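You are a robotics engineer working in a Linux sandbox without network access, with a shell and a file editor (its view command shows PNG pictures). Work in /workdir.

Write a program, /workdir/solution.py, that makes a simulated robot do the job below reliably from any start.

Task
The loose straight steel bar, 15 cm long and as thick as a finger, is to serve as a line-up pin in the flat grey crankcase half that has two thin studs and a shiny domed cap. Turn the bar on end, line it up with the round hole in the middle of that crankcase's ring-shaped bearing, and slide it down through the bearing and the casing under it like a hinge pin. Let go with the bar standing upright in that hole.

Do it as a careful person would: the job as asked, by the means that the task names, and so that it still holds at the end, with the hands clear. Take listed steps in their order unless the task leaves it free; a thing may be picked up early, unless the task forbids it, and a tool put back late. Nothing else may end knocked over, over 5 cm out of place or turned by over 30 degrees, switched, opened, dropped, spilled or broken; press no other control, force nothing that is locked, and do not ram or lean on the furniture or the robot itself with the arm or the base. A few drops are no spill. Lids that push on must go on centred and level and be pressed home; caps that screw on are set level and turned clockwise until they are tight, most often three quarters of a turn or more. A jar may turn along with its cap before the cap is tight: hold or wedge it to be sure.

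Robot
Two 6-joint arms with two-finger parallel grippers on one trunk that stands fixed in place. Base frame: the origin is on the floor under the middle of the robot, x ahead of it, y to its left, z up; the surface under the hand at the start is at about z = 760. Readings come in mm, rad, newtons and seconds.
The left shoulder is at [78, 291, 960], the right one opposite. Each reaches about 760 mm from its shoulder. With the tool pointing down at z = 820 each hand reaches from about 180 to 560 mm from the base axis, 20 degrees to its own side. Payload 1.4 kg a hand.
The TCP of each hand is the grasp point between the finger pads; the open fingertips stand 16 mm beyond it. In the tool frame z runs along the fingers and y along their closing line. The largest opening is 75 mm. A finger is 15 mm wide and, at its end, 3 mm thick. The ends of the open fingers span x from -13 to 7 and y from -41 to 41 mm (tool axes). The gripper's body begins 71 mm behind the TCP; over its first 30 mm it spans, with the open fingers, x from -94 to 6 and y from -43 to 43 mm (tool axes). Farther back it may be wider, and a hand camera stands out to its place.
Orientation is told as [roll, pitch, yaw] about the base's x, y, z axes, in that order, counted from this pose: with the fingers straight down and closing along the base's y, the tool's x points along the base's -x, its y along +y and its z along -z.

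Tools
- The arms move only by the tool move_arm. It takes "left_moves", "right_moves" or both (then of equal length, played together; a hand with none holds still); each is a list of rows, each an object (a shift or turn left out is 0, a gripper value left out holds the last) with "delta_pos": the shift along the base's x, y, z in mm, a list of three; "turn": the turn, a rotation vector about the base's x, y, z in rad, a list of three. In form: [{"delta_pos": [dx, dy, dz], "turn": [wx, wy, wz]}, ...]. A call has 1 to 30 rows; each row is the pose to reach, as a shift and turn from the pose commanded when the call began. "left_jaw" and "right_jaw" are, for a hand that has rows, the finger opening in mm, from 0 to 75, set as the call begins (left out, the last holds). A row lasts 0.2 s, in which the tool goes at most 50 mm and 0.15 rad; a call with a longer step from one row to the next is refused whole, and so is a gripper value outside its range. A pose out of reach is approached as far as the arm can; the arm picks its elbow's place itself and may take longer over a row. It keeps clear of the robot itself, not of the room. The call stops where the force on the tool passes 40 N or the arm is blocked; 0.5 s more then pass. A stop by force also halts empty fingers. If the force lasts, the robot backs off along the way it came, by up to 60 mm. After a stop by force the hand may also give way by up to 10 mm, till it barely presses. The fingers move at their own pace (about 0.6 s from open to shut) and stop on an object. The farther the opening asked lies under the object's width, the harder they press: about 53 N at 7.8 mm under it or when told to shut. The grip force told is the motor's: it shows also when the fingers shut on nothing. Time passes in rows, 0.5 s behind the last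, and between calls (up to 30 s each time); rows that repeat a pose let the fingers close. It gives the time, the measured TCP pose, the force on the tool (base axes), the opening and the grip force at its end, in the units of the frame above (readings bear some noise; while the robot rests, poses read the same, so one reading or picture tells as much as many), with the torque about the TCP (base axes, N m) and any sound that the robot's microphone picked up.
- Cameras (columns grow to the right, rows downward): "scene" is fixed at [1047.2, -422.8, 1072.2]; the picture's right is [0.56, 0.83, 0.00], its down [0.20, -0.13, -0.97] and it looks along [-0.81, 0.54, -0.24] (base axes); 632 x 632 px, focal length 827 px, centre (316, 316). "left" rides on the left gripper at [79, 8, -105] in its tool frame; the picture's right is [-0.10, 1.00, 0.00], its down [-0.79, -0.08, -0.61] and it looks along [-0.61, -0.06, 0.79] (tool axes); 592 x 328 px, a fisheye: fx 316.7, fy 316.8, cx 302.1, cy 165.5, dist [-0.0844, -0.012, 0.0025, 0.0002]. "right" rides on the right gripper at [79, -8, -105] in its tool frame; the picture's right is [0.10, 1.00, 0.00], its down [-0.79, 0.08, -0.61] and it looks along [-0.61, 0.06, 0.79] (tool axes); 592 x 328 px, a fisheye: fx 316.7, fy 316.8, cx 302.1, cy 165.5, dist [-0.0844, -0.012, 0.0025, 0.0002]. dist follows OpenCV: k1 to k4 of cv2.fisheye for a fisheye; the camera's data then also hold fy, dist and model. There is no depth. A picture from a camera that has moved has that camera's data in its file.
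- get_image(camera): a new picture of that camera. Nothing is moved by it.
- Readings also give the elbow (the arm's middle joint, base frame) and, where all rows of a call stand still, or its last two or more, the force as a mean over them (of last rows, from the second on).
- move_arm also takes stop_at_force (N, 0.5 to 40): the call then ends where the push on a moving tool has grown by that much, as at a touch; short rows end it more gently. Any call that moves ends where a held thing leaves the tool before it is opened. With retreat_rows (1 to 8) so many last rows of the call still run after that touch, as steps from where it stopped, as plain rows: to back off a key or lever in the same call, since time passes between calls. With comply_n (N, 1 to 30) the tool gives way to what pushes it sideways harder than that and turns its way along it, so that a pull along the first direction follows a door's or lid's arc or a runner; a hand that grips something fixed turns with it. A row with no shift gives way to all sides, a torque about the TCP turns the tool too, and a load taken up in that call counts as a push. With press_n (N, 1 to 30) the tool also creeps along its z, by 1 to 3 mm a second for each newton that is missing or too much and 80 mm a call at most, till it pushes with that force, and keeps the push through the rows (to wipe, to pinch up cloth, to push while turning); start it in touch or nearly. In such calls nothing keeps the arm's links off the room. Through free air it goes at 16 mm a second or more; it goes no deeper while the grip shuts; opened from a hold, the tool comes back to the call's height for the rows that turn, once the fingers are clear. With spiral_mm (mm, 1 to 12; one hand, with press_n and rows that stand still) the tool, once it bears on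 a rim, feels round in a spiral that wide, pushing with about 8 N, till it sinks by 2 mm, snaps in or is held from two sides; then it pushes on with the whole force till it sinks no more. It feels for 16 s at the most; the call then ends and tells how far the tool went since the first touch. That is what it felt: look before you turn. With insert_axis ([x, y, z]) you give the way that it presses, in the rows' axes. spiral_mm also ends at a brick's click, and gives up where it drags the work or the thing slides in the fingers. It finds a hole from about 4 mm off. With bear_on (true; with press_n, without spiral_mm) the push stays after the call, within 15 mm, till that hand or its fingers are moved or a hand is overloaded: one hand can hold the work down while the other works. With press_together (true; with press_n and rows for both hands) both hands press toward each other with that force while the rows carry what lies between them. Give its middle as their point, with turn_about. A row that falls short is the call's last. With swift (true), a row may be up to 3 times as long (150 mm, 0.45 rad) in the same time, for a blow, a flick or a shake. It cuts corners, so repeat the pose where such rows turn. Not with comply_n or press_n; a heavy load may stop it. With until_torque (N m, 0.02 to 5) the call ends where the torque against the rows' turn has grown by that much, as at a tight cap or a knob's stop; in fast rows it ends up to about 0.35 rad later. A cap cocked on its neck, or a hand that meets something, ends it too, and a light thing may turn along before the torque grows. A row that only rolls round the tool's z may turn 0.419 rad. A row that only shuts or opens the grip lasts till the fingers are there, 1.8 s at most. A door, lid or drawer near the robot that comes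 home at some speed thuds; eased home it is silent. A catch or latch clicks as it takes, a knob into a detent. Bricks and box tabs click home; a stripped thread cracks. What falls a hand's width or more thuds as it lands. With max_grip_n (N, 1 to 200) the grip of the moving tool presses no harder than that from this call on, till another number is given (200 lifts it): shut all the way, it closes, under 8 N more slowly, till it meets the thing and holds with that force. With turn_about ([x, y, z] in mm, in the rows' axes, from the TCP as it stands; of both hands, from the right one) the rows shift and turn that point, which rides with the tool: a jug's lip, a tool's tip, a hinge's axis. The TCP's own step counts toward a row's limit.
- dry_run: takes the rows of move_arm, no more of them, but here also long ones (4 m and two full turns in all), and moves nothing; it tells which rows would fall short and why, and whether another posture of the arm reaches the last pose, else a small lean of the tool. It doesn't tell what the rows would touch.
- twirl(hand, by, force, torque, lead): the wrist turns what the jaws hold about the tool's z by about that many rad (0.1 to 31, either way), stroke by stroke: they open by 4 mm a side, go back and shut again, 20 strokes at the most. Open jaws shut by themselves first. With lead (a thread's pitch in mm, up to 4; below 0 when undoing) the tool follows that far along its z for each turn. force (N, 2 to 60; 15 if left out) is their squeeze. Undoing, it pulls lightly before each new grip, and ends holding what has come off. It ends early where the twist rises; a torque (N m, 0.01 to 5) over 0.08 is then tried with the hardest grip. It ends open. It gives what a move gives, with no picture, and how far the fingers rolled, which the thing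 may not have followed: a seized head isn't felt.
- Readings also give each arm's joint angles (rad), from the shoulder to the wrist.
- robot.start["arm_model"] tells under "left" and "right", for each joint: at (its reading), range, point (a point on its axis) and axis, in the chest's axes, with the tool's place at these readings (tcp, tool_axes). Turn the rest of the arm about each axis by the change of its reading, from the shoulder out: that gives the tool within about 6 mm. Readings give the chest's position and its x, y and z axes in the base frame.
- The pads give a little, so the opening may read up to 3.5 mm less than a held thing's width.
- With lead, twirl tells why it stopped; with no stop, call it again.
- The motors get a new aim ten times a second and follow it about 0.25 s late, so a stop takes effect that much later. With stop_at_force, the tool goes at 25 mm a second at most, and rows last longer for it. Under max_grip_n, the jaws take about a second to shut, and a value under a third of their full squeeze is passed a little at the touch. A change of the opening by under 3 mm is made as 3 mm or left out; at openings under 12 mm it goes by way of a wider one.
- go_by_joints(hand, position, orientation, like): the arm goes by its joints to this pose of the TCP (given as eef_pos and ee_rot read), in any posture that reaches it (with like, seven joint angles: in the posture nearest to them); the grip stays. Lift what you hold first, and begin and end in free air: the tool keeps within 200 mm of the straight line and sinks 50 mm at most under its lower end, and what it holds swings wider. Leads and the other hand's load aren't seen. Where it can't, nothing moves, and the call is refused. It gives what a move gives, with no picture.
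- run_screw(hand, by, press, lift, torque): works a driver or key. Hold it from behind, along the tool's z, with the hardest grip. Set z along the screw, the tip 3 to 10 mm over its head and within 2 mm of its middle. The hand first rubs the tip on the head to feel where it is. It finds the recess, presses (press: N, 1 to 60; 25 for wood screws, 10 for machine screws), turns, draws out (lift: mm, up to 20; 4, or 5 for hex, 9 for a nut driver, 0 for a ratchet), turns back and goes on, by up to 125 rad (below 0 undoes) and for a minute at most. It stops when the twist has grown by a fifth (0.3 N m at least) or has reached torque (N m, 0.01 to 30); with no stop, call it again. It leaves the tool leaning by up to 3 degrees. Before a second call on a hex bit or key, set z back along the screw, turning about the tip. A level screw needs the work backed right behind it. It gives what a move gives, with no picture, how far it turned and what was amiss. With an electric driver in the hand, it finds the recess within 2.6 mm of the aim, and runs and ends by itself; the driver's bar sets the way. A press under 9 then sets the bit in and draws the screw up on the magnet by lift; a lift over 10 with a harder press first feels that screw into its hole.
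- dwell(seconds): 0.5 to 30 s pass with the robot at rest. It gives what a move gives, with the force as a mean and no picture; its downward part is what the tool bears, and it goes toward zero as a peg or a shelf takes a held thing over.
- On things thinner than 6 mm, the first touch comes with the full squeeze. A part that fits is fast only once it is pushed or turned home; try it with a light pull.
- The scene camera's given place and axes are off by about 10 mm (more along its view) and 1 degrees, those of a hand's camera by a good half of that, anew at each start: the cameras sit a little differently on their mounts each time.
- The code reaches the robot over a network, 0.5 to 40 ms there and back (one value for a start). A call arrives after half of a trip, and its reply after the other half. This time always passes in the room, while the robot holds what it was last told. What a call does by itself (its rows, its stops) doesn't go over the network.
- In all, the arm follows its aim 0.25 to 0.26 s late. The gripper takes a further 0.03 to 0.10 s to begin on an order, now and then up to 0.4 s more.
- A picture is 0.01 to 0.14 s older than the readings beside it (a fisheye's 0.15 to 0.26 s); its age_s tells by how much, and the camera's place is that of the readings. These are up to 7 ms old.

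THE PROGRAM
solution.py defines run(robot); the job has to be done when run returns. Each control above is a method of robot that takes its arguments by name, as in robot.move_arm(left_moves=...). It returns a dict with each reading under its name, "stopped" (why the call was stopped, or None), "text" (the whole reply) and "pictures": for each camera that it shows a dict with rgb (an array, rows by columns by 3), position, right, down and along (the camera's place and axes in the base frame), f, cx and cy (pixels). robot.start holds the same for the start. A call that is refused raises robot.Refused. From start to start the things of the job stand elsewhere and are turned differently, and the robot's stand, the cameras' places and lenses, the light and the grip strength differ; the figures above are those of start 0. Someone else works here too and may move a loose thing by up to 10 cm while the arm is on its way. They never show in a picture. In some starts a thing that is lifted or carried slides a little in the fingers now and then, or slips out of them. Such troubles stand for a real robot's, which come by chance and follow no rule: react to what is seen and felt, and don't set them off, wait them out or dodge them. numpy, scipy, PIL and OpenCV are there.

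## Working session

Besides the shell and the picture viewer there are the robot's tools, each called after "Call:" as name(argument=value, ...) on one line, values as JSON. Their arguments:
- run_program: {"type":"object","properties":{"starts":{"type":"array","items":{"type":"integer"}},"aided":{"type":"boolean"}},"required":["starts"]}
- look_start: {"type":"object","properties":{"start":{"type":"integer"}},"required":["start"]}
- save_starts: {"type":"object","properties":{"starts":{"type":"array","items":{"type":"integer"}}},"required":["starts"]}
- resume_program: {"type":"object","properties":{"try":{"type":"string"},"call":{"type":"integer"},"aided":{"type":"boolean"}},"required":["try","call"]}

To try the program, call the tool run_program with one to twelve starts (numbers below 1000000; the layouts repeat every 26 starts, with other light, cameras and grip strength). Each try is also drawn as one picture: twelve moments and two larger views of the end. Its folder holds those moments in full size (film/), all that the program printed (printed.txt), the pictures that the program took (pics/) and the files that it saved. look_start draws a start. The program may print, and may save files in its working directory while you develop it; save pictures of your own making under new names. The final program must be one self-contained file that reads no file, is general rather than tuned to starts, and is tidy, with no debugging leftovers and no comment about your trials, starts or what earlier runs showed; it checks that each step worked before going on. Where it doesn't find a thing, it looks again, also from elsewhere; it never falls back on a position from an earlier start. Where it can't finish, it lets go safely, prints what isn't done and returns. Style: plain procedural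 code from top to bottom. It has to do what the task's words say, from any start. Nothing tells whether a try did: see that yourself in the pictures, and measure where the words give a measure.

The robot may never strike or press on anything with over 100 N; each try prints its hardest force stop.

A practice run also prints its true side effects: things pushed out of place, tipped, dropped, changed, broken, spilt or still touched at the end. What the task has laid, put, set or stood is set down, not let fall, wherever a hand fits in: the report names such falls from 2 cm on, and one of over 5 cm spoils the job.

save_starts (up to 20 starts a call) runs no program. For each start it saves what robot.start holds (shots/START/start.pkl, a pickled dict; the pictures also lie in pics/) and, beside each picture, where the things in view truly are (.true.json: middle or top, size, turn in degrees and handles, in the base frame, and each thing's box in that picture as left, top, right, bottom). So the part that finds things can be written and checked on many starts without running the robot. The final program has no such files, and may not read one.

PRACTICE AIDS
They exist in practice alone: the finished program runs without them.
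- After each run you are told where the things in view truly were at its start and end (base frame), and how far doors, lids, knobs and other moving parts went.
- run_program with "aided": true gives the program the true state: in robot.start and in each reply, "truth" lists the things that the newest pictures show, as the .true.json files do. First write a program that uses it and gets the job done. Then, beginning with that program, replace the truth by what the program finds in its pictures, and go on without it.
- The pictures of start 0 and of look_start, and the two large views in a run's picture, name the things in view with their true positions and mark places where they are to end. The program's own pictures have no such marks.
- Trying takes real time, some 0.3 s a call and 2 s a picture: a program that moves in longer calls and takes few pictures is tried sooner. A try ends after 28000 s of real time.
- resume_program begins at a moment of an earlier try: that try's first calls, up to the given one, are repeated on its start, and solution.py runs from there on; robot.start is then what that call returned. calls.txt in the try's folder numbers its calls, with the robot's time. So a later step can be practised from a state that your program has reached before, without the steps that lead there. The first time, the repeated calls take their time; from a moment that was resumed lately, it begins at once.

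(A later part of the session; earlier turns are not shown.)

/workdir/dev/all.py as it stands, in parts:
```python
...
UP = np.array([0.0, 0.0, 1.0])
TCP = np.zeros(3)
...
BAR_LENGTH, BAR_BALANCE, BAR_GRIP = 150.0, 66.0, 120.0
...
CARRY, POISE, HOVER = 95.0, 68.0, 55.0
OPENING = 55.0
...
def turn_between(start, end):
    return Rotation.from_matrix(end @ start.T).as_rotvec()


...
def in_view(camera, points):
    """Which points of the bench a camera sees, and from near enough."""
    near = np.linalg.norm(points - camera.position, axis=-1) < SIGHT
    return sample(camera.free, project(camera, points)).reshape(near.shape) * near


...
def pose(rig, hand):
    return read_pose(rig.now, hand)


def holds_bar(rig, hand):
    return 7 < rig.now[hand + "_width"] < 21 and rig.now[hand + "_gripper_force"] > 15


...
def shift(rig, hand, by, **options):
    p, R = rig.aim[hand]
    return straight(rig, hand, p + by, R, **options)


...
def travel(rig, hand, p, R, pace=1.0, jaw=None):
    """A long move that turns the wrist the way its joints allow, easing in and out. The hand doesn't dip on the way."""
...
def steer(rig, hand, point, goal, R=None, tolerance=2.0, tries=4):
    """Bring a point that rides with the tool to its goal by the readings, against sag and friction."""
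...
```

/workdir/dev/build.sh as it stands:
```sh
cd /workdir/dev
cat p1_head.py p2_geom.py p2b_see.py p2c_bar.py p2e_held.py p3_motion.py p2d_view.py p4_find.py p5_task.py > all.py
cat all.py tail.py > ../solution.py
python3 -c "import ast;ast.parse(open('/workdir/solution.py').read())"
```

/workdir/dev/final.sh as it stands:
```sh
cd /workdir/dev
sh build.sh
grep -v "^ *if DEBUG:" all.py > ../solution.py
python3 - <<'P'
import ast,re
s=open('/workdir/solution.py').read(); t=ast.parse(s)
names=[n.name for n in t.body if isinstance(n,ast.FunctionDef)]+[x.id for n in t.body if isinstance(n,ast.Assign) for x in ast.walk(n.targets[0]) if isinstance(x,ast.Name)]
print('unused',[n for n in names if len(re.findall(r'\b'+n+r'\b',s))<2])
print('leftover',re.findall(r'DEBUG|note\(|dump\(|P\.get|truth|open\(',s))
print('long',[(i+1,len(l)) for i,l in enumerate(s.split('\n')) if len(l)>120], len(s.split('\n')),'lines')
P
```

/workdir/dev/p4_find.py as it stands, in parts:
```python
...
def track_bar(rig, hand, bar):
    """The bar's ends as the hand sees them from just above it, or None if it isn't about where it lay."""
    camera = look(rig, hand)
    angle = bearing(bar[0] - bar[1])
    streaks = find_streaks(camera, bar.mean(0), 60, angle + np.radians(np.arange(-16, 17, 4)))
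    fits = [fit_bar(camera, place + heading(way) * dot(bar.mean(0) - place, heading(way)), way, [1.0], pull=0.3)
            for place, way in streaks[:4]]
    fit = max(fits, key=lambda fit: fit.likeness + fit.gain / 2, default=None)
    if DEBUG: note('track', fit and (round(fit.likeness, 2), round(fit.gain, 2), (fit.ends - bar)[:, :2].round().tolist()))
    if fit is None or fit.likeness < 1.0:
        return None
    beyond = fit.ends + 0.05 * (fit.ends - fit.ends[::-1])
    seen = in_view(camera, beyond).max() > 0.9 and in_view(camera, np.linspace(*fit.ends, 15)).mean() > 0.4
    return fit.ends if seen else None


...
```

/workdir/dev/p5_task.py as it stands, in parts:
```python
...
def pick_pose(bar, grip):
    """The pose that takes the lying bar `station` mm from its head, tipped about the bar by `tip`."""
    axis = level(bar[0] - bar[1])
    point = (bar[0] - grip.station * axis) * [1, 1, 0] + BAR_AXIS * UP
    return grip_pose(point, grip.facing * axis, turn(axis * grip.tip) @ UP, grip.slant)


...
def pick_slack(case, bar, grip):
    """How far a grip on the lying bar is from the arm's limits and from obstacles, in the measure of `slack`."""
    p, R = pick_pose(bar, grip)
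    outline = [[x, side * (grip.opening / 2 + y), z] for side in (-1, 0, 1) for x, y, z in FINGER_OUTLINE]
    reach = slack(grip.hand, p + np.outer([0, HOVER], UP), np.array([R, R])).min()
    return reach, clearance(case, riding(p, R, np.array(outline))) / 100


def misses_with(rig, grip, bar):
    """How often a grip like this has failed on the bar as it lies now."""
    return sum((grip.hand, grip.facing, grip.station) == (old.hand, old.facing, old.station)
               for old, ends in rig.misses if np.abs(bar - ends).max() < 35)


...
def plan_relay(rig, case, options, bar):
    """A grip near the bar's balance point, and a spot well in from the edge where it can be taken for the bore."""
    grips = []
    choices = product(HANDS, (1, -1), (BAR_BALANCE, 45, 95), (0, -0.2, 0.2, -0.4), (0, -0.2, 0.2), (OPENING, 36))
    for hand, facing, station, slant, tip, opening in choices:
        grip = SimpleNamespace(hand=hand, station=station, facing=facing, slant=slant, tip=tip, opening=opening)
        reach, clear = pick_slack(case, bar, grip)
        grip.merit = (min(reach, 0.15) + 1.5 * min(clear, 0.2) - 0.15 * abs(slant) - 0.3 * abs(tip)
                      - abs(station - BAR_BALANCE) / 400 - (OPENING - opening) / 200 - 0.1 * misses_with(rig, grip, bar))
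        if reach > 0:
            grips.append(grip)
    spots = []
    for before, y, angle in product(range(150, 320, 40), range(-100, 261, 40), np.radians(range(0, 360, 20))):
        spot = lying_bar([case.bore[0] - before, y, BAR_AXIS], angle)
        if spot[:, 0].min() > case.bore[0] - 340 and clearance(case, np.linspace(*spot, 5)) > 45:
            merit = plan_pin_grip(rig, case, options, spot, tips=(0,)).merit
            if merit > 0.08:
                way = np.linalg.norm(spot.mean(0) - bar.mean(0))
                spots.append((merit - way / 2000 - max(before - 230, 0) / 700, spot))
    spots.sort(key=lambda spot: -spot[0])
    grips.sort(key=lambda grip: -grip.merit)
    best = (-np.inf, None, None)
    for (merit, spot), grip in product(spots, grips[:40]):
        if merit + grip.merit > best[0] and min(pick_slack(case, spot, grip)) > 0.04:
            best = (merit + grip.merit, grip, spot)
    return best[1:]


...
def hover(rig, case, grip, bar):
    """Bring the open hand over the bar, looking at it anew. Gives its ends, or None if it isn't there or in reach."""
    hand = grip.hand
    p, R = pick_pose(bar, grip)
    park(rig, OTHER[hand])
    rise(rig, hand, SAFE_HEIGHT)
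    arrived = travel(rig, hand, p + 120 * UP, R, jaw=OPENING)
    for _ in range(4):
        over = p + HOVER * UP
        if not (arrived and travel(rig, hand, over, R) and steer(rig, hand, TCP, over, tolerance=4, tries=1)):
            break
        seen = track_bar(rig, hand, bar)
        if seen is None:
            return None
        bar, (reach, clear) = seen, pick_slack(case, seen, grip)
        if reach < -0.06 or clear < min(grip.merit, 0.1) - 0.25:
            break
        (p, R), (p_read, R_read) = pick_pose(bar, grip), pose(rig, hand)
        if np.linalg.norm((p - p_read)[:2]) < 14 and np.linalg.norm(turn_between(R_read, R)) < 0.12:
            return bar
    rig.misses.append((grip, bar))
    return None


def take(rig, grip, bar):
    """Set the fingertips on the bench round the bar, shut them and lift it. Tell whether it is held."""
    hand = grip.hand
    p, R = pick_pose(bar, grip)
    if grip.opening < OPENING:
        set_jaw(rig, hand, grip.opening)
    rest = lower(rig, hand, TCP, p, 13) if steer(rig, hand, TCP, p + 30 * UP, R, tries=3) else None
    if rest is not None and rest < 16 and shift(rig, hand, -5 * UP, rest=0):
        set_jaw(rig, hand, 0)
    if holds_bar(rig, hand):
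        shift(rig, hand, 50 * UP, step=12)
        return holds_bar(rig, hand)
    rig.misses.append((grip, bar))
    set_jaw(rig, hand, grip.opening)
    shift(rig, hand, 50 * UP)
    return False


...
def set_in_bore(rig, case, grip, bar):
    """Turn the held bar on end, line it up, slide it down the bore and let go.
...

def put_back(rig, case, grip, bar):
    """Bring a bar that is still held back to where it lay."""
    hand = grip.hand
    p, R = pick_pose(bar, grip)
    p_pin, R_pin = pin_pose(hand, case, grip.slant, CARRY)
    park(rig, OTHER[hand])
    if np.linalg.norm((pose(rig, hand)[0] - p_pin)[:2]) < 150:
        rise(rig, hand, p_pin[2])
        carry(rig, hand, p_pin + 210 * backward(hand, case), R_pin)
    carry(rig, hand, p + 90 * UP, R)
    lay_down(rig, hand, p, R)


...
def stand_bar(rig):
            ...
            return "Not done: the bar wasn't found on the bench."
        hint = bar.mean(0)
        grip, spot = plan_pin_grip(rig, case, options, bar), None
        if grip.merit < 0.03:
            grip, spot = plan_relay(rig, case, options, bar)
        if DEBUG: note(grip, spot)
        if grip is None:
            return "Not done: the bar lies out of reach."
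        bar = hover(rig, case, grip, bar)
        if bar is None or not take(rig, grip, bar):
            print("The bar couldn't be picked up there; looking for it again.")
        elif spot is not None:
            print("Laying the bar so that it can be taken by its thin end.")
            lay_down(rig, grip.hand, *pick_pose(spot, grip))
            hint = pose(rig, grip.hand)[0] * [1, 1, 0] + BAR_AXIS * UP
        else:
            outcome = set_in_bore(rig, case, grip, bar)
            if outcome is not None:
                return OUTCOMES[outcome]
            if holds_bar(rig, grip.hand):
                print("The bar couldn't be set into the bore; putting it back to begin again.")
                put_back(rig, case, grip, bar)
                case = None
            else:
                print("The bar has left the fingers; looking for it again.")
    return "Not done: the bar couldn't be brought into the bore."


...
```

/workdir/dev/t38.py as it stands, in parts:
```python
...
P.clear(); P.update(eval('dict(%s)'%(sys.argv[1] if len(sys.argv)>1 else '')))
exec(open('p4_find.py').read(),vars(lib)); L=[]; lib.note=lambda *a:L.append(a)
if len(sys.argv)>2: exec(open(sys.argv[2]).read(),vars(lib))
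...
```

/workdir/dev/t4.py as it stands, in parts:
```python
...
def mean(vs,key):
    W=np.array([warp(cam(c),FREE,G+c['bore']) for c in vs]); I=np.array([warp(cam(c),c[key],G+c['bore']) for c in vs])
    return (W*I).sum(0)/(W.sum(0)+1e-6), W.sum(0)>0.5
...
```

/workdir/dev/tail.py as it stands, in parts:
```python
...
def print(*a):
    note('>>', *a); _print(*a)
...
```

Call:
run_program(starts=[104,105,106,107,108,109,110,111,112,113,114,115])

```text
start 104: the program ran to its end; ended at 159 s after 79 calls; force stops 0; side effects: none; picture: runs/019_start104/film.png
truly, at the start (base frame, mm): extension bar middle [360.0, 18.0, 769.0], turned 149.0 degrees; stator seat on the outer side of the flywheel side top [657.0, -7.0, 777.0], turned -90.0 degrees; domed hub cap middle [652.0, -112.0, 798.0], turned -90.0 degrees
truly, at the end (base frame, mm): extension bar middle [659.0, -10.0, 835.0], turned -159.0 degrees; stator seat on the outer side of the flywheel side top [657.0, -7.0, 777.0], turned -90.0 degrees; gear cluster middle [680.0, 250.0, 805.0], turned -90.0 degrees
truly, parts that move: selector wheel turns from -36 (shut) to 36 (open) degrees: 0 at the start, 0 to 0 on the way, 0 at the end; roller lever turns from 0 (shut) to 18 (open) degrees: 0.1 at the start, 0.1 to 0.1 on the way, 0.1 at the end
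The bar couldn't be picked up there; looking for it again.
Over the bore: 10.5 mm off its middle, leaning 4.3 degrees.
Over the bore: 2.1 mm off its middle, leaning 0.1 degrees.
Let go: 4.9 mm off the bore's middle, leaning 0.0 degrees.
Done: the bar stands upright in the bore.

start 105: the program ran to its end; ended at 122 s after 66 calls; force stops 0; side effects: none; picture: runs/019_start105/film.png
truly, at the start (base frame, mm): extension bar middle [438.0, 223.0, 769.0], turned 85.0 degrees; stator seat on the outer side of the flywheel side top [657.0, -57.0, 777.0], turned -90.0 degrees; gear cluster middle [680.0, 200.0, 805.0], turned -90.0 degrees
truly, at the end (base frame, mm): extension bar middle [658.0, -59.0, 835.0], turned -130.0 degrees; cylinder head middle [400.0, 700.0, 782.0], turned -70.0 degrees; domed hub cap middle [652.0, -162.0, 798.0], turned -90.0 degrees; gear cluster middle [680.0, 200.0, 805.0], turned -90.0 degrees
truly, parts that move: selector wheel turns from -36 (shut) to 36 (open) degrees: 0 at the start, 0 to 0 on the way, 0 at the end; roller lever turns from 0 (shut) to 18 (open) degrees: 0.1 at the start, 0.1 to 0.1 on the way, 0.1 at the end
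The bar couldn't be picked up there; looking for it again.
Over the bore: 17.1 mm off its middle, leaning 7.1 degrees.
Over the bore: 1.5 mm off its middle, leaning 0.1 degrees.
Let go: 5.9 mm off the bore's middle, leaning 3.2 degrees.
Done: the bar stands upright in the bore.

start 106: the program ran to its end; ended at 271 s after 144 calls; force stops 0; side effects: none; picture: runs/019_start106/film.png
truly, at the start (base frame, mm): extension bar middle [461.0, 104.0, 769.0], turned -37.0 degrees; stator seat on the outer side of the flywheel side top [607.0, -107.0, 777.0], turned -90.0 degrees; domed hub cap middle [602.0, -212.0, 798.0], turned -90.0 degrees; gear cluster middle [630.0, 150.0, 805.0], turned -90.0 degrees; flywheel side crankcase middle [580.0, -150.0, 789.0], turned -90.0 degrees; steel strap middle [677.0, -219.0, 819.0], turned -45.0 degrees
truly, at the end (base frame, mm): extension bar middle [606.0, -106.0, 835.0], turned 169.0 degrees; stator seat on the outer side of the flywheel side top [607.0, -107.0, 777.0], turned -90.0 degrees; domed hub cap middle [602.0, -212.0, 798.0], turned -90.0 degrees; gear cluster middle [630.0, 150.0, 805.0], turned -90.0 degrees; steel strap middle [677.0, -219.0, 819.0], turned -45.0 degrees; flywheel side crankcase middle [580.0, -150.0, 789.0], turned -90.0 degrees
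truly, parts that move: roller lever turns from 0 (shut) to 18 (open) degrees: 0.1 at the start, 0.1 to 0.1 on the way, 0.1 at the end; selector wheel turns from -36 (shut) to 36 (open) degrees: 0 at the start, 0 to 0 on the way, 0 at the end; lever roller turns from 0 (shut) to 360 (open) degrees: 0.1 at the start, 0.1 to 0.1 on the way, 0.1 at the end
The bar couldn't be picked up there; looking for it again.
The bar couldn't be picked up there; looking for it again.
Laying the bar so that it can be taken by its thin end.
Over the bore: 17.5 mm off its middle, leaning 3.2 degrees.
Over the bore: 1.2 mm off its middle, leaning 0.2 degrees.
Let go: 1.0 mm off the bore's middle, leaning 0.6 degrees.
Done: the bar stands upright in the bore.

start 107: the program ran to its end; ended at 125 s after 70 calls; force stops 0; side effects: none; picture: runs/019_start107/film.png
truly, at the start (base frame, mm): extension bar middle [364.0, 151.0, 769.0], turned 16.0 degrees; stator seat on the outer side of the flywheel side top [657.0, -57.0, 777.0], turned -90.0 degrees; domed hub cap middle [652.0, -162.0, 798.0], turned -90.0 degrees; flywheel side crankcase middle [630.0, -100.0, 789.0], turned -90.0 degrees; gear cluster middle [680.0, 200.0, 805.0], turned -90.0 degrees; steel strap middle [727.0, -169.0, 819.0], turned -45.0 degrees
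truly, at the end (base frame, mm): extension bar middle [660.0, -58.0, 835.0], turned -114.0 degrees; domed hub cap middle [652.0, -162.0, 798.0], turned -90.0 degrees; gear cluster middle [680.0, 200.0, 805.0], turned -90.0 degrees
truly, parts that move: selector wheel turns from -36 (shut) to 36 (open) degrees: 0 at the start, 0 to 0 on the way, 0 at the end; lever roller turns from 0 (shut) to 360 (open) degrees: 0.1 at the start, 0.1 to 0.1 on the way, 0.1 at the end; roller lever turns from 0 (shut) to 18 (open) degrees: 0.1 at the start, 0.1 to 0.1 on the way, 0.1 at the end
The bar couldn't be picked up there; looking for it again.
Over the bore: 22.4 mm off its middle, leaning 2.3 degrees.
Over the bore: 4.1 mm off its middle, leaning 0.3 degrees.
Let go: 3.3 mm off the bore's middle, leaning 0.0 degrees.
Done: the bar stands upright in the bore.

start 108: the program ran to its end; ended at 157 s after 93 calls; force stops 0; side effects: none; picture: runs/019_start108/film.png
truly, at the start (base frame, mm): extension bar middle [287.0, 124.0, 769.0], turned 128.0 degrees; stator seat on the outer side of the flywheel side top [607.0, -57.0, 777.0], turned -90.0 degrees; domed hub cap middle [602.0, -162.0, 798.0], turned -90.0 degrees; flywheel side crankcase middle [580.0, -100.0, 789.0], turned -90.0 degrees; gear cluster middle [630.0, 200.0, 805.0], turned -90.0 degrees; steel strap middle [677.0, -169.0, 819.0], turned -45.0 degrees
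truly, at the end (base frame, mm): extension bar middle [610.0, -55.0, 835.0], turned 100.0 degrees; stator seat on the outer side of the flywheel side top [607.0, -57.0, 777.0], turned -90.0 degrees; spark plug middle [350.0, 700.0, 810.0], turned -70.0 degrees; domed hub cap middle [602.0, -162.0, 798.0], turned -90.0 degrees; cylinder head middle [350.0, 700.0, 782.0], turned -70.0 degrees; gear cluster middle [630.0, 200.0, 805.0], turned -90.0 degrees; steel strap middle [677.0, -169.0, 819.0], turned -45.0 degrees
truly, parts that move: selector wheel turns from -36 (shut) to 36 (open) degrees: 0 at the start, 0 to 0 on the way, 0 at the end; roller lever turns from 0 (shut) to 18 (open) degrees: 0.1 at the start, 0.1 to 0.1 on the way, 0.1 at the end
Laying the bar so that it can be taken by its thin end.
Over the bore: 16.2 mm off its middle, leaning 1.3 degrees.
Over the bore: 1.6 mm off its middle, leaning 0.4 degrees.
Let go: 2.2 mm off the bore's middle, leaning 0.0 degrees.
Done: the bar stands upright in the bore.

start 109: the program ran to its end; ended at 109 s after 58 calls; force stops 0; side effects: none; picture: runs/019_start109/film.png
truly, at the start (base frame, mm): extension bar middle [313.0, 129.0, 769.0], turned 72.0 degrees; stator seat on the outer side of the flywheel side top [607.0, -57.0, 777.0], turned -90.0 degrees; gear cluster middle [630.0, 200.0, 805.0], turned -90.0 degrees; domed hub cap middle [602.0, -162.0, 798.0], turned -90.0 degrees; flywheel side crankcase middle [580.0, -100.0, 789.0], turned -90.0 degrees; steel strap middle [677.0, -169.0, 819.0], turned -45.0 degrees
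truly, at the end (base frame, mm): extension bar middle [609.0, -57.0, 835.0], turned 136.0 degrees; stator seat on the outer side of the flywheel side top [607.0, -57.0, 777.0], turned -90.0 degrees; spark plug middle [350.0, 700.0, 810.0], turned -70.0 degrees; domed hub cap middle [602.0, -162.0, 798.0], turned -90.0 degrees; cylinder head middle [350.0, 700.0, 782.0], turned -70.0 degrees; gear cluster middle [630.0, 200.0, 805.0], turned -90.0 degrees; steel strap middle [677.0, -169.0, 819.0], turned -45.0 degrees
truly, parts that move: selector wheel turns from -36 (shut) to 36 (open) degrees: 0 at the start, 0 to 0 on the way, 0 at the end; roller lever turns from 0 (shut) to 18 (open) degrees: 0.1 at the start, 0.1 to 0.1 on the way, 0.1 at the end
Over the bore: 16.0 mm off its middle, leaning 1.8 degrees.
Over the bore: 0.4 mm off its middle, leaning 1.6 degrees.
Let go: 5.0 mm off the bore's middle, leaning 2.1 degrees.
Done: the bar stands upright in the bore.

start 110: the program ran to its end; ended at 159 s after 95 calls; force stops 0; side effects: none; picture: runs/019_start110/film.png
truly, at the start (base frame, mm): extension bar middle [434.0, 237.0, 769.0], turned 147.0 degrees; gear cluster middle [730.0, 250.0, 805.0], turned -90.0 degrees
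truly, at the end (base frame, mm): extension bar middle [707.0, -4.0, 835.0], turned 145.0 degrees; stator seat on the outer side of the flywheel side top [707.0, -7.0, 777.0], turned -90.0 degrees
truly, parts that move: selector wheel turns from -36 (shut) to 36 (open) degrees: 0 at the start, 0 to 0 on the way, 0 at the end; roller lever turns from 0 (shut) to 18 (open) degrees: 0.1 at the start, 0.1 to 0.1 on the way, 0.1 at the end
Laying the bar so that it can be taken by its thin end.
Over the bore: 14.9 mm off its middle, leaning 2.3 degrees.
Over the bore: 3.7 mm off its middle, leaning 1.7 degrees.
Let go: 1.1 mm off the bore's middle, leaning 0.0 degrees.
Done: the bar stands upright in the bore.

start 111: the program ran to its end; ended at 118 s after 62 calls; force stops 0; side effects: none; picture: runs/019_start111/film.png
truly, at the start (base frame, mm): extension bar middle [396.0, 58.0, 769.0], turned 126.0 degrees; stator seat on the outer side of the flywheel side top [657.0, -57.0, 777.0], turned -90.0 degrees; gear cluster middle [680.0, 200.0, 805.0], turned -90.0 degrees; domed hub cap middle [652.0, -162.0, 798.0], turned -90.0 degrees
truly, at the end (base frame, mm): extension bar middle [659.0, -57.0, 835.0], turned -150.0 degrees; stator seat on the outer side of the flywheel side top [657.0, -57.0, 777.0], turned -90.0 degrees; domed hub cap middle [652.0, -162.0, 798.0], turned -90.0 degrees; gear cluster middle [680.0, 200.0, 805.0], turned -90.0 degrees
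truly, parts that move: selector wheel turns from -36 (shut) to 36 (open) degrees: 0 at the start, 0 to 0 on the way, 0 at the end; lever roller turns from 0 (shut) to 360 (open) degrees: 0.1 at the start, 0.1 to 0.1 on the way, 0.1 at the end; roller lever turns from 0 (shut) to 18 (open) degrees: 0.1 at the start, 0.1 to 0.1 on the way, 0.1 at the end
Over the bore: 11.8 mm off its middle, leaning 1.6 degrees.
Over the bore: 0.8 mm off its middle, leaning 0.4 degrees.
Let go: 3.0 mm off the bore's middle, leaning 0.0 degrees.
Done: the bar stands upright in the bore.

start 112: the program ran to its end; ended at 110 s after 60 calls; force stops 0; side effects: none; picture: runs/019_start112/film.png
truly, at the start (base frame, mm): extension bar middle [389.0, 29.0, 769.0], turned -152.0 degrees; stator seat on the outer side of the flywheel side top [657.0, -57.0, 777.0], turned -90.0 degrees; gear cluster middle [680.0, 200.0, 805.0], turned -90.0 degrees; flywheel side crankcase middle [630.0, -100.0, 789.0], turned -90.0 degrees
truly, at the end (base frame, mm): extension bar middle [660.0, -56.0, 835.0], turned 153.0 degrees; domed hub cap middle [652.0, -162.0, 798.0], turned -90.0 degrees; gear cluster middle [680.0, 200.0, 805.0], turned -90.0 degrees
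truly, parts that move: selector wheel turns from -36 (shut) to 36 (open) degrees: 0 at the start, 0 to 0 on the way, 0 at the end; roller lever turns from 0 (shut) to 18 (open) degrees: 0.1 at the start, 0.1 to 0.1 on the way, 0.1 at the end
Over the bore: 8.1 mm off its middle, leaning 1.6 degrees.
Over the bore: 1.5 mm off its middle, leaning 0.1 degrees.
Let go: 5.6 mm off the bore's middle, leaning 1.3 degrees.
Done: the bar stands upright in the bore.

start 113: the program ran to its end; ended at 157 s after 87 calls; force stops 0; side effects: none; picture: runs/019_start113/film.png
truly, at the start (base frame, mm): extension bar middle [315.0, 61.0, 769.0], turned -142.0 degrees; stator seat on the outer side of the flywheel side top [607.0, -107.0, 777.0], turned -90.0 degrees; domed hub cap middle [602.0, -212.0, 798.0], turned -90.0 degrees; gear cluster middle [630.0, 150.0, 805.0], turned -90.0 degrees; flywheel side crankcase middle [580.0, -150.0, 789.0], turned -90.0 degrees; steel strap middle [677.0, -219.0, 819.0], turned -45.0 degrees
truly, at the end (base frame, mm): extension bar middle [611.0, -108.0, 835.0], turned -46.0 degrees; stator seat on the outer side of the flywheel side top [607.0, -107.0, 777.0], turned -90.0 degrees; spark plug middle [350.0, 650.0, 810.0], turned -70.0 degrees; cylinder head middle [350.0, 650.0, 782.0], turned -70.0 degrees; domed hub cap middle [602.0, -212.0, 798.0], turned -90.0 degrees; gear cluster middle [630.0, 150.0, 805.0], turned -90.0 degrees; steel strap middle [677.0, -219.0, 819.0], turned -45.0 degrees; flywheel side crankcase middle [580.0, -150.0, 789.0], turned -90.0 degrees
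truly, parts that move: selector wheel turns from -36 (shut) to 36 (open) degrees: 0 at the start, 0 to 0 on the way, 0 at the end; lever roller turns from 0 (shut) to 360 (open) degrees: 0.1 at the start, 0.1 to 0.1 on the way, 0.1 at the end; roller lever turns from 0 (shut) to 18 (open) degrees: 0.1 at the start, 0.1 to 0.1 on the way, 0.1 at the end
The bar couldn't be picked up there; looking for it again.
Laying the bar so that it can be taken by its thin end.
Over the bore: 6.8 mm off its middle, leaning 3.1 degrees.
Let go: 3.0 mm off the bore's middle, leaning 1.3 degrees.
Done: the bar stands upright in the bore.

start 114: the program ran to its end; ended at 189 s after 104 calls; force stops 0; side effects: none; picture: runs/019_start114/film.png
truly, at the start (base frame, mm): extension bar middle [492.0, 102.0, 769.0], turned -116.0 degrees; stator seat on the outer side of the flywheel side top [657.0, -107.0, 777.0], turned -90.0 degrees; gear cluster middle [680.0, 150.0, 805.0], turned -90.0 degrees
truly, at the end (base frame, mm): extension bar middle [660.0, -107.0, 835.0], turned -155.0 degrees; stator seat on the outer side of the flywheel side top [657.0, -107.0, 777.0], turned -90.0 degrees; domed hub cap middle [652.0, -212.0, 798.0], turned -90.0 degrees
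truly, parts that move: roller lever turns from 0 (shut) to 18 (open) degrees: 0.1 at the start, 0.1 to 0.1 on the way, 0.1 at the end; selector wheel turns from -36 (shut) to 36 (open) degrees: 0 at the start, 0 to 0 on the way, 0 at the end; lever roller turns from 0 (shut) to 360 (open) degrees: 0.1 at the start, 0.1 to 0.1 on the way, 0.1 at the end
The bar couldn't be picked up there; looking for it again.
Laying the bar so that it can be taken by its thin end.
Over the bore: 12.5 mm off its middle, leaning 9.8 degrees.
Over the bore: 1.5 mm off its middle, leaning 1.0 degrees.
Let go: 4.1 mm off the bore's middle, leaning 0.0 degrees.
Done: the bar stands upright in the bore.

start 115: the program ran to its end; ended at 502 s after 202 calls; force stops 0; side effects: none; picture: runs/019_start115/film.png
truly, at the start (base frame, mm): extension bar middle [405.0, 46.0, 769.0], turned -156.0 degrees; stator seat on the outer side of the flywheel side top [707.0, -107.0, 777.0], turned -90.0 degrees; domed hub cap middle [702.0, -212.0, 798.0], turned -90.0 degrees
truly, at the end (base frame, mm): extension bar middle [453.0, 105.0, 767.0], turned 167.0 degrees
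Laying the bar so that it can be taken by its thin end.
The bar couldn't be picked up there; looking for it again.
The bar couldn't be picked up there; looking for it again.
The bar couldn't be picked up there; looking for it again.
The bar couldn't be picked up there; looking for it again.
The bar couldn't be picked up there; looking for it again.
The bar couldn't be picked up there; looking for it again.
The bar couldn't be picked up there; looking for it again.
The bar couldn't be picked up there; looking for it again.
The bar couldn't be picked up there; looking for it again.
The bar couldn't be picked up there; looking for it again.
The bar couldn't be picked up there; looking for it again.
The bar couldn't be picked up there; looking for it again.
The bar couldn't be picked up there; looking for it again.
Not done: the bar couldn't be brought into the bore.
```

```bash
cd /workdir/dev; sh build.sh; ls /workdir/runs/019_start115 /workdir/runs/019_start115/pics | head -20; sed -n 60,110p /workdir/runs/019_start115/calls.txt | cut -c1-160
```

```text
/workdir/runs/019_start115:
calls.txt
film
film.png
pics
printed.txt
solution.py

/workdir/runs/019_start115/pics:
000_left.json
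000_left.png
000_right.json
000_right.png
000_scene.json
000_scene.png
004_right.json
004_right.png
008_left.json
008_left.png
010_left.json
60 124.8 s move_arm
61 124.8 s get_image
62 129.9 s move_arm
63 129.9 s get_image
64 136.2 s move_arm
65 142.7 s move_arm
66 144.4 s move_arm
67 145.9 s move_arm
68 146.8 s move_arm
69 146.8 s get_image
70 148.6 s move_arm
71 155.1 s move_arm
72 156.8 s move_arm
73 159.7 s move_arm
74 159.7 s get_image
75 164.5 s move_arm
76 164.5 s get_image
77 170.5 s move_arm
78 177.1 s move_arm
79 178.8 s move_arm
80 180.3 s move_arm
81 181.2 s move_arm
82 181.2 s get_image
83 183.0 s move_arm
84 189.5 s move_arm
85 191.2 s move_arm
86 194.1 s move_arm
87 194.1 s get_image
88 198.8 s move_arm
89 198.8 s get_image
90 204.9 s move_arm
91 211.4 s move_arm
92 213.1 s move_arm
93 214.6 s move_arm
94 215.5 s move_arm
95 215.6 s get_image
96 217.3 s move_arm
97 223.8 s move_arm
98 225.5 s move_arm
99 228.4 s move_arm
100 228.4 s get_image
101 233.3 s move_arm
102 233.3 s get_image
103 239.6 s move_arm
104 246.1 s move_arm
105 247.8 s move_arm
106 249.3 s move_arm
107 250.2 s move_arm
108 250.2 s get_image
109 252.0 s move_arm
110 258.5 s move_arm
```

Call:
run_program(starts=[115,106,105], aided=true)

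```text
start 115: the program ran to its end; ended at 171 s after 95 calls; force stops 0; side effects: none; picture: runs/020_start115/film.png
truly, at the start (base frame, mm): extension bar middle [405.0, 46.0, 769.0], turned -156.0 degrees; stator seat on the outer side of the flywheel side top [707.0, -107.0, 777.0], turned -90.0 degrees; domed hub cap middle [702.0, -212.0, 798.0], turned -90.0 degrees
truly, at the end (base frame, mm): extension bar middle [709.0, -106.0, 835.0], turned -158.0 degrees
truly, parts that move: roller lever turns from 0 (shut) to 18 (open) degrees: 0.1 at the start, 0.1 to 0.1 on the way, 0.1 at the end; selector wheel turns from -36 (shut) to 36 (open) degrees: 0 at the start, 0 to 0 on the way, 0 at the end; lever roller turns from 0 (shut) to 360 (open) degrees: 0.1 at the start, 0.1 to 0.1 on the way, 0.1 at the end
Laying the bar so that it can be taken by its thin end.
Over the bore: 16.4 mm off its middle, leaning 1.8 degrees.
Over the bore: 1.1 mm off its middle, leaning 0.3 degrees.
Let go: 3.3 mm off the bore's middle, leaning 0.0 degrees.
Done: the bar stands upright in the bore.
cpu 14 t 171.2 pics 17

start 106: the program ran to its end; ended at 196 s after 120 calls; force stops 0; side effects: none; picture: runs/020_start106/film.png
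truly, at the start (base frame, mm): extension bar middle [461.0, 104.0, 769.0], turned -37.0 degrees; stator seat on the outer side of the flywheel side top [607.0, -107.0, 777.0], turned -90.0 degrees; domed hub cap middle [602.0, -212.0, 798.0], turned -90.0 degrees; gear cluster middle [630.0, 150.0, 805.0], turned -90.0 degrees; flywheel side crankcase middle [580.0, -150.0, 789.0], turned -90.0 degrees; steel strap middle [677.0, -219.0, 819.0], turned -45.0 degrees
truly, at the end (base frame, mm): extension bar middle [610.0, -107.0, 835.0], turned 41.0 degrees; stator seat on the outer side of the flywheel side top [607.0, -107.0, 777.0], turned -90.0 degrees; domed hub cap middle [602.0, -212.0, 798.0], turned -90.0 degrees; gear cluster middle [630.0, 150.0, 805.0], turned -90.0 degrees; steel strap middle [677.0, -219.0, 819.0], turned -45.0 degrees; flywheel side crankcase middle [580.0, -150.0, 789.0], turned -90.0 degrees
truly, parts that move: roller lever turns from 0 (shut) to 18 (open) degrees: 0.1 at the start, 0.1 to 0.1 on the way, 0.1 at the end; selector wheel turns from -36 (shut) to 36 (open) degrees: 0 at the start, 0 to 0 on the way, 0 at the end
Laying the bar so that it can be taken by its thin end.
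! 63 95.6 stopped in row 6 (left hand): the held thing left the tool;  
The bar couldn't be picked up there; looking for it again.
Over the bore: 8.1 mm off its middle, leaning 0.6 degrees.
Over the bore: 1.7 mm off its middle, leaning 0.5 degrees.
Let go: 2.0 mm off the bore's middle, leaning 0.0 degrees.
Done: the bar stands upright in the bore.
cpu 20 t 196.3 pics 22

start 105: the program ran to its end; ended at 103 s after 54 calls; force stops 0; side effects: none; picture: runs/020_start105/film.png
truly, at the start (base frame, mm): extension bar middle [438.0, 223.0, 769.0], turned 85.0 degrees; stator seat on the outer side of the flywheel side top [657.0, -57.0, 777.0], turned -90.0 degrees; gear cluster middle [680.0, 200.0, 805.0], turned -90.0 degrees
truly, at the end (base frame, mm): extension bar middle [658.0, -57.0, 835.0], turned 153.0 degrees; cylinder head middle [400.0, 700.0, 782.0], turned -70.0 degrees; domed hub cap middle [652.0, -162.0, 798.0], turned -90.0 degrees; gear cluster middle [680.0, 200.0, 805.0], turned -90.0 degrees
truly, parts that move: selector wheel turns from -36 (shut) to 36 (open) degrees: 0 at the start, 0 to 0 on the way, 0 at the end; roller lever turns from 0 (shut) to 18 (open) degrees: 0.1 at the start, 0.1 to 0.1 on the way, 0.1 at the end
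Over the bore: 17.5 mm off its middle, leaning 7.7 degrees.
Over the bore: 0.8 mm off its middle, leaning 0.7 degrees.
Let go: 5.4 mm off the bore's middle, leaning 3.5 degrees.
Done: the bar stands upright in the bore.
cpu 10 t 103.1 pics 12
```

```bash
cd /workdir/dev; ls /workdir/runs/019_start115/pics/*.png | xargs -n1 basename | tr '\n' ' '; cat /workdir/runs/019_start115/pics/069_*.json; echo; cat sheet.py; python3 - <<'E'
import cv2,glob,numpy as np
fs=[glob.glob(f'/workdir/runs/019_start115/pics/{n:03d}_*.png')[0] for n in (63,69,82,95)]
ims=[cv2.imread(f) for f in fs]
cv2.imwrite('o.png',np.vstack([np.hstack(ims[:2]),np.hstack(ims[2:])]))
E
```

```text
000_left.png 000_right.png 000_scene.png 004_right.png 008_left.png 010_left.png 015_left.png 043_left.png 046_left.png 054_right.png 060_left.png 063_left.png 071_right.png 078_left.png 081_left.png 088_right.png 094_left.png 097_left.png 104_right.png 110_left.png 112_left.png 119_right.png 125_left.png 128_left.png 135_right.png 141_left.png 143_left.png 150_right.png 156_left.png 158_left.png 165_right.png 171_left.png 173_left.png 180_right.png 185_left.png 188_left.png 194_right.png 200_left.png 202_left.png 209_right.png 214_left.png 216_left.png 223_right.png 229_left.png 231_left.png 237_right.png 
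import sys; sys.path.insert(0,'/workdir/dev')
from kin import *
import pickle
def sheet(imgs,cols,name,labels=None):
    h=max(i.shape[0] for i in imgs); w=max(i.shape[1] for i in imgs)
    rows=(len(imgs)+cols-1)//cols
    S=np.zeros((rows*h,cols*w,3),np.uint8)
    for k,i in enumerate(imgs):
        if i.ndim==2: i=np.dstack([i]*3)
        i=np.ascontiguousarray(np.clip(i,0,255).astype(np.uint8))
        if labels: cv2.putText(i,str(labels[k]),(3,14),0,0.45,(255,255,0),1)
        S[k//cols*h:k//cols*h+i.shape[0],k%cols*w:k%cols*w+i.shape[1]]=i
    cv2.imwrite(name,S[...,::-1])
if __name__=='__main__':
    S=shots(sys.argv[1])
    sheet([c['rgb'] for c in S],3,'/workdir/dev/z.png',[c['file'].split('/')[-1][5:-4]+' '+' '.join(pickle.load(open(c['file'],'rb')).get('chain',[])[2:4]) for c in S])cat: '/workdir/runs/019_start115/pics/069_*.json': No such file or directory
Traceback (most recent call last):
  File "<stdin>", line 2, in <module>
IndexError: list index out of range
```

View /workdir/dev/o.png

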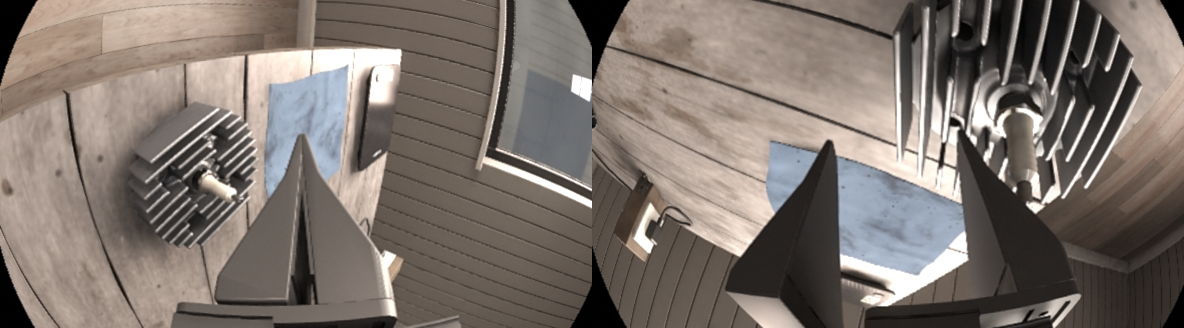

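```bash
cd /workdir/dev; cat /workdir/runs/019_start115/pics/054_right.json; echo; python3 - <<'E'
import cv2,glob,numpy as np
fs=[glob.glob(f'/workdir/runs/019_start115/pics/{n:03d}_*.png')[0] for n in (46,54,71,119)]
ims=[cv2.imread(f) for f in fs]
cv2.imwrite('o.png',np.vstack([np.hstack(ims[:2]),np.hstack(ims[2:])]))
E
```

```text
{"position": [441.2, 22.6, 957.8], "right": [-0.5745, -0.8184, 0.0155], "down": [-0.7731, 0.5488, 0.3182], "along": [-0.2689, 0.1709, -0.9479], "f": 316.7, "cx": 302.1, "cy": 165.5, "fy": 316.8, "dist": [-0.0844, -0.012, 0.0025, 0.0002], "model": "fisheye", "age_s": 0.2}
```

View /workdir/dev/o.png

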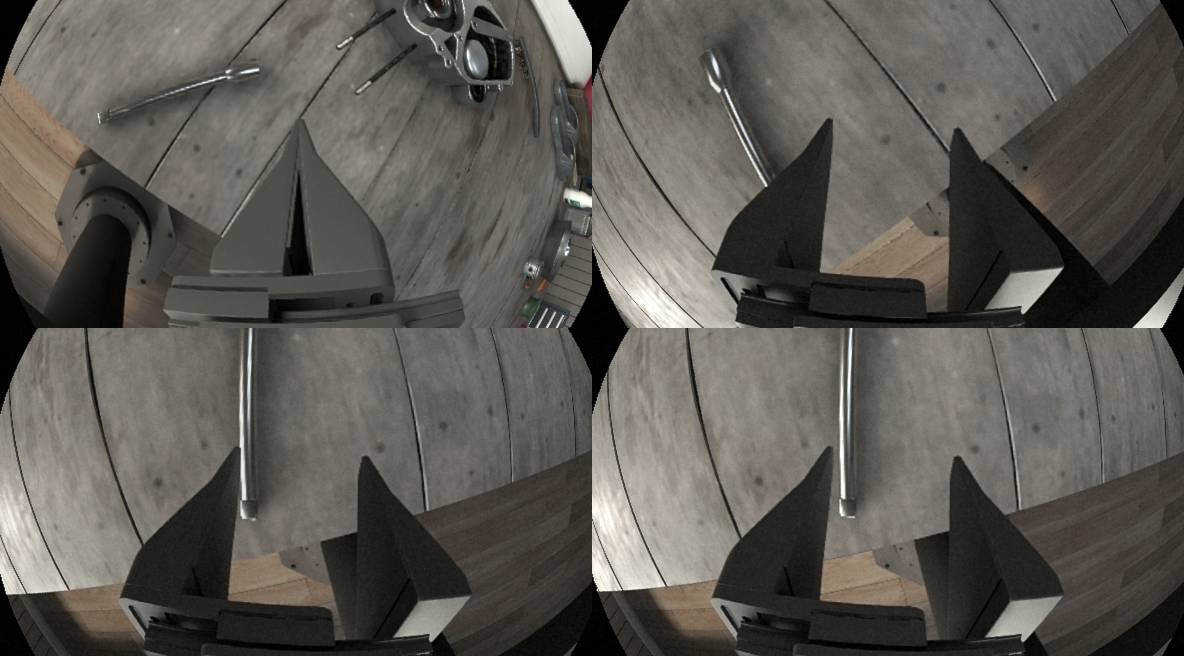

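```bash
cd /workdir/dev; python3 - <<'E'
def rep(f,a,b):
    s=open(f).read(); assert s.count(a)==1,(f,a,s.count(a)); open(f,'w').write(s.replace(a,b))
rep('p4_find.py','''    """The bar's ends as the hand sees them from just above it, or None if it isn't about where it lay."""
''','''    """The bar's ends as the hand sees them from just above, and whether enough of it shows to be sure of them.

    The ends are None if the bar isn't about where it lay.
    """
''')
rep('p4_find.py','''    if fit is None or fit.likeness < 1.0:
        return None
''','''    if fit is None or fit.likeness < 1.0:
        return None, False
''')
rep('p4_find.py','''    seen = in_view(camera, beyond).max() > 0.9 and in_view(camera, np.linspace(*fit.ends, 15)).mean() > 0.4
    return fit.ends if seen else None
''','''    return fit.ends, in_view(camera, beyond).max() > 0.9 and in_view(camera, np.linspace(*fit.ends, 15)).mean() > 0.4
''')
rep('p5_task.py','''    arrived = travel(rig, hand, p + 120 * UP, R, jaw=OPENING)
    for _ in range(4):
        over = p + HOVER * UP
        if not (arrived and travel(rig, hand, over, R) and steer(rig, hand, TCP, over, tolerance=4, tries=1)):
            break
        seen = track_bar(rig, hand, bar)
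        if seen is None:
            return None
        bar, (reach, clear) = seen, pick_slack(case, seen, grip)
        if reach < -0.06 or clear < min(grip.merit, 0.1) - 0.25:
            break
        (p, R), (p_read, R_read) = pick_pose(bar, grip), pose(rig, hand)
        if np.linalg.norm((p - p_read)[:2]) < 14 and np.linalg.norm(turn_between(R_read, R)) < 0.12:
            return bar
    rig.misses.append((grip, bar))
    return None
''','''    if not travel(rig, hand, p + 120 * UP, R, jaw=OPENING):
        return None
    for _ in range(4):
        over = p + HOVER * UP
        if not (travel(rig, hand, over, R) and steer(rig, hand, TCP, over, tolerance=4, tries=1)):
            return None
        bar, sure = track_bar(rig, hand, bar)
        if bar is None:
            return None
        reach, clear = pick_slack(case, bar, grip)
        if reach < -0.06 or clear < min(grip.merit, 0.1) - 0.25:
            return None
        (p, R), (p_read, R_read) = pick_pose(bar, grip), pose(rig, hand)
        if sure and np.linalg.norm((p - p_read)[:2]) < 14 and np.linalg.norm(turn_between(R_read, R)) < 0.12:
            return bar
    return None
''')
rep('p5_task.py','''    """Set the fingertips on the bench round the bar, shut them and lift it. Tell whether it is held."""''','''    """Set the fingertips on the bench round the bar, shut them and lift it. Tell whether they shut on it."""''')
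rep('p5_task.py','''        shift(rig, hand, 50 * UP, step=12)
        return holds_bar(rig, hand)
    rig.misses.append((grip, bar))
''','''        shift(rig, hand, 50 * UP, step=12)
        return True
''')
rep('p5_task.py','''        bar = hover(rig, case, grip, bar)
        if bar is None or not take(rig, grip, bar):
            print("The bar couldn't be picked up there; looking for it again.")
        elif spot is not None:
''','''        seen = hover(rig, case, grip, bar)
        if seen is None or not take(rig, grip, seen):
            print("The bar couldn't be picked up there; looking for it again.")
            rig.misses.append((grip, bar))
        elif not holds_bar(rig, grip.hand):
            print("The bar has slipped out; looking for it again.")
        elif spot is not None:
''')
rep('p5_task.py','outcome = set_in_bore(rig, case, grip, bar)','outcome = set_in_bore(rig, case, grip, seen)')
rep('p5_task.py','put_back(rig, case, grip, bar)\n                case','put_back(rig, case, grip, seen)\n                case')
rep('p5_task.py','''print("The bar has left the fingers; looking for it again.")''','''print("The bar has slipped out; looking for it again.")''')
rep('p5_task.py','''        grip.merit = (min(reach, 0.15) + 1.5 * min(clear, 0.2) - 0.15 * abs(slant) - 0.3 * abs(tip)
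                      - abs(station - BAR_BALANCE) / 400 - (OPENING - opening) / 200 - 0.1 * misses_with(rig, grip, bar))
''','''        awkward = 0.15 * abs(slant) + 0.3 * abs(tip) + abs(station - BAR_BALANCE) / 400 + (OPENING - opening) / 200
        grip.merit = min(reach, 0.15) + 1.5 * min(clear, 0.2) - awkward - 0.1 * misses_with(rig, grip, bar)
''')
import cv2,glob,numpy as np
rows=[]
for s in (104,105,107,113,114):
    fs=sorted(glob.glob(f'/workdir/runs/019_start{s}/pics/*.png'))[3:]
    rows.append(np.hstack([cv2.resize(cv2.imread(f),(296,164),interpolation=cv2.INTER_AREA) for f in fs[2:7]]))
cv2.imwrite('o.png',np.vstack(rows))
E
sh final.sh
```

```text
unused []
leftover []
long [] 1184 lines
```

View /workdir/dev/o.png

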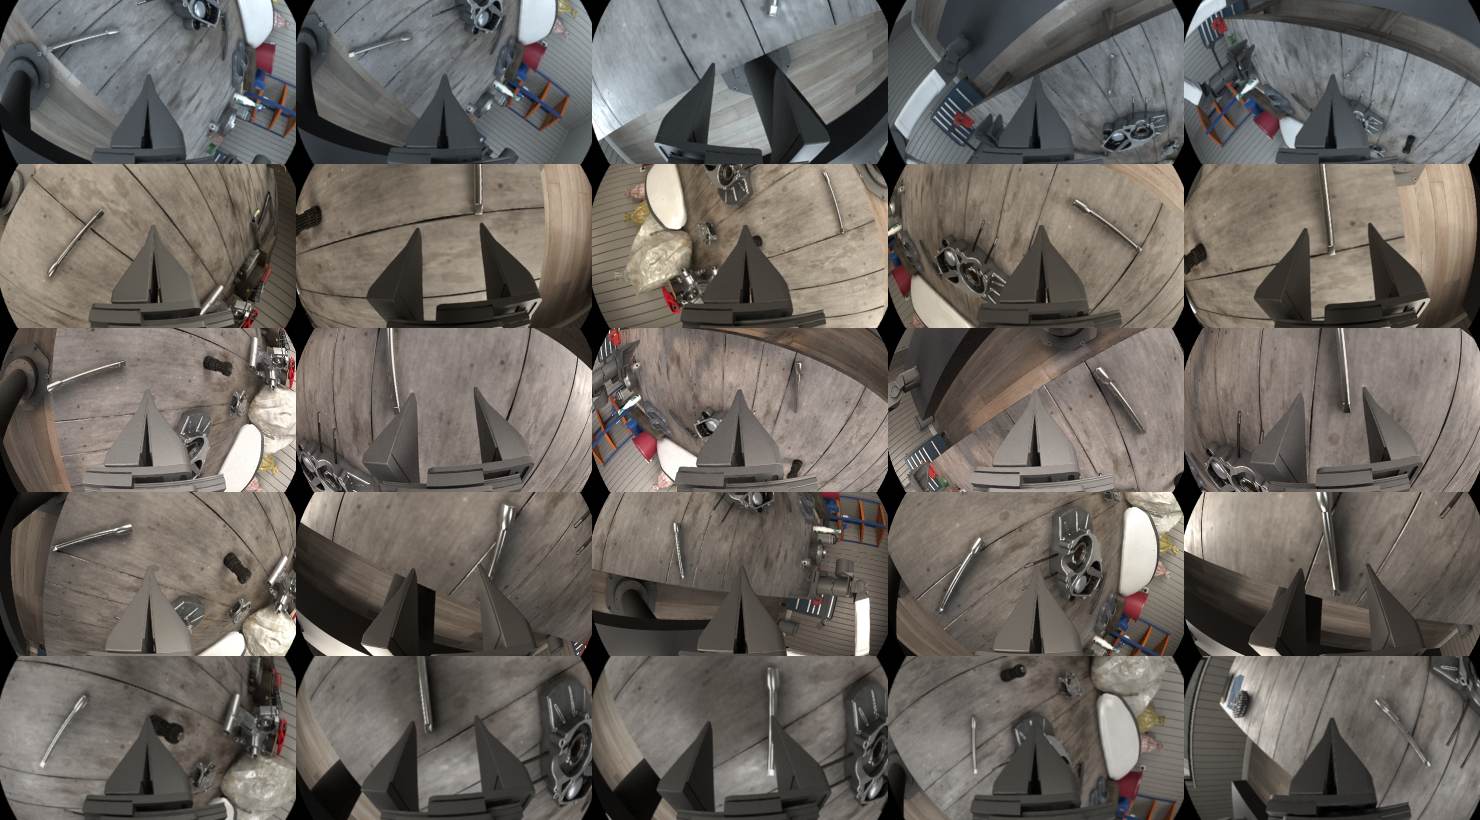

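```bash
cd /workdir/dev; sh build.sh
```

```text
(no output)
```

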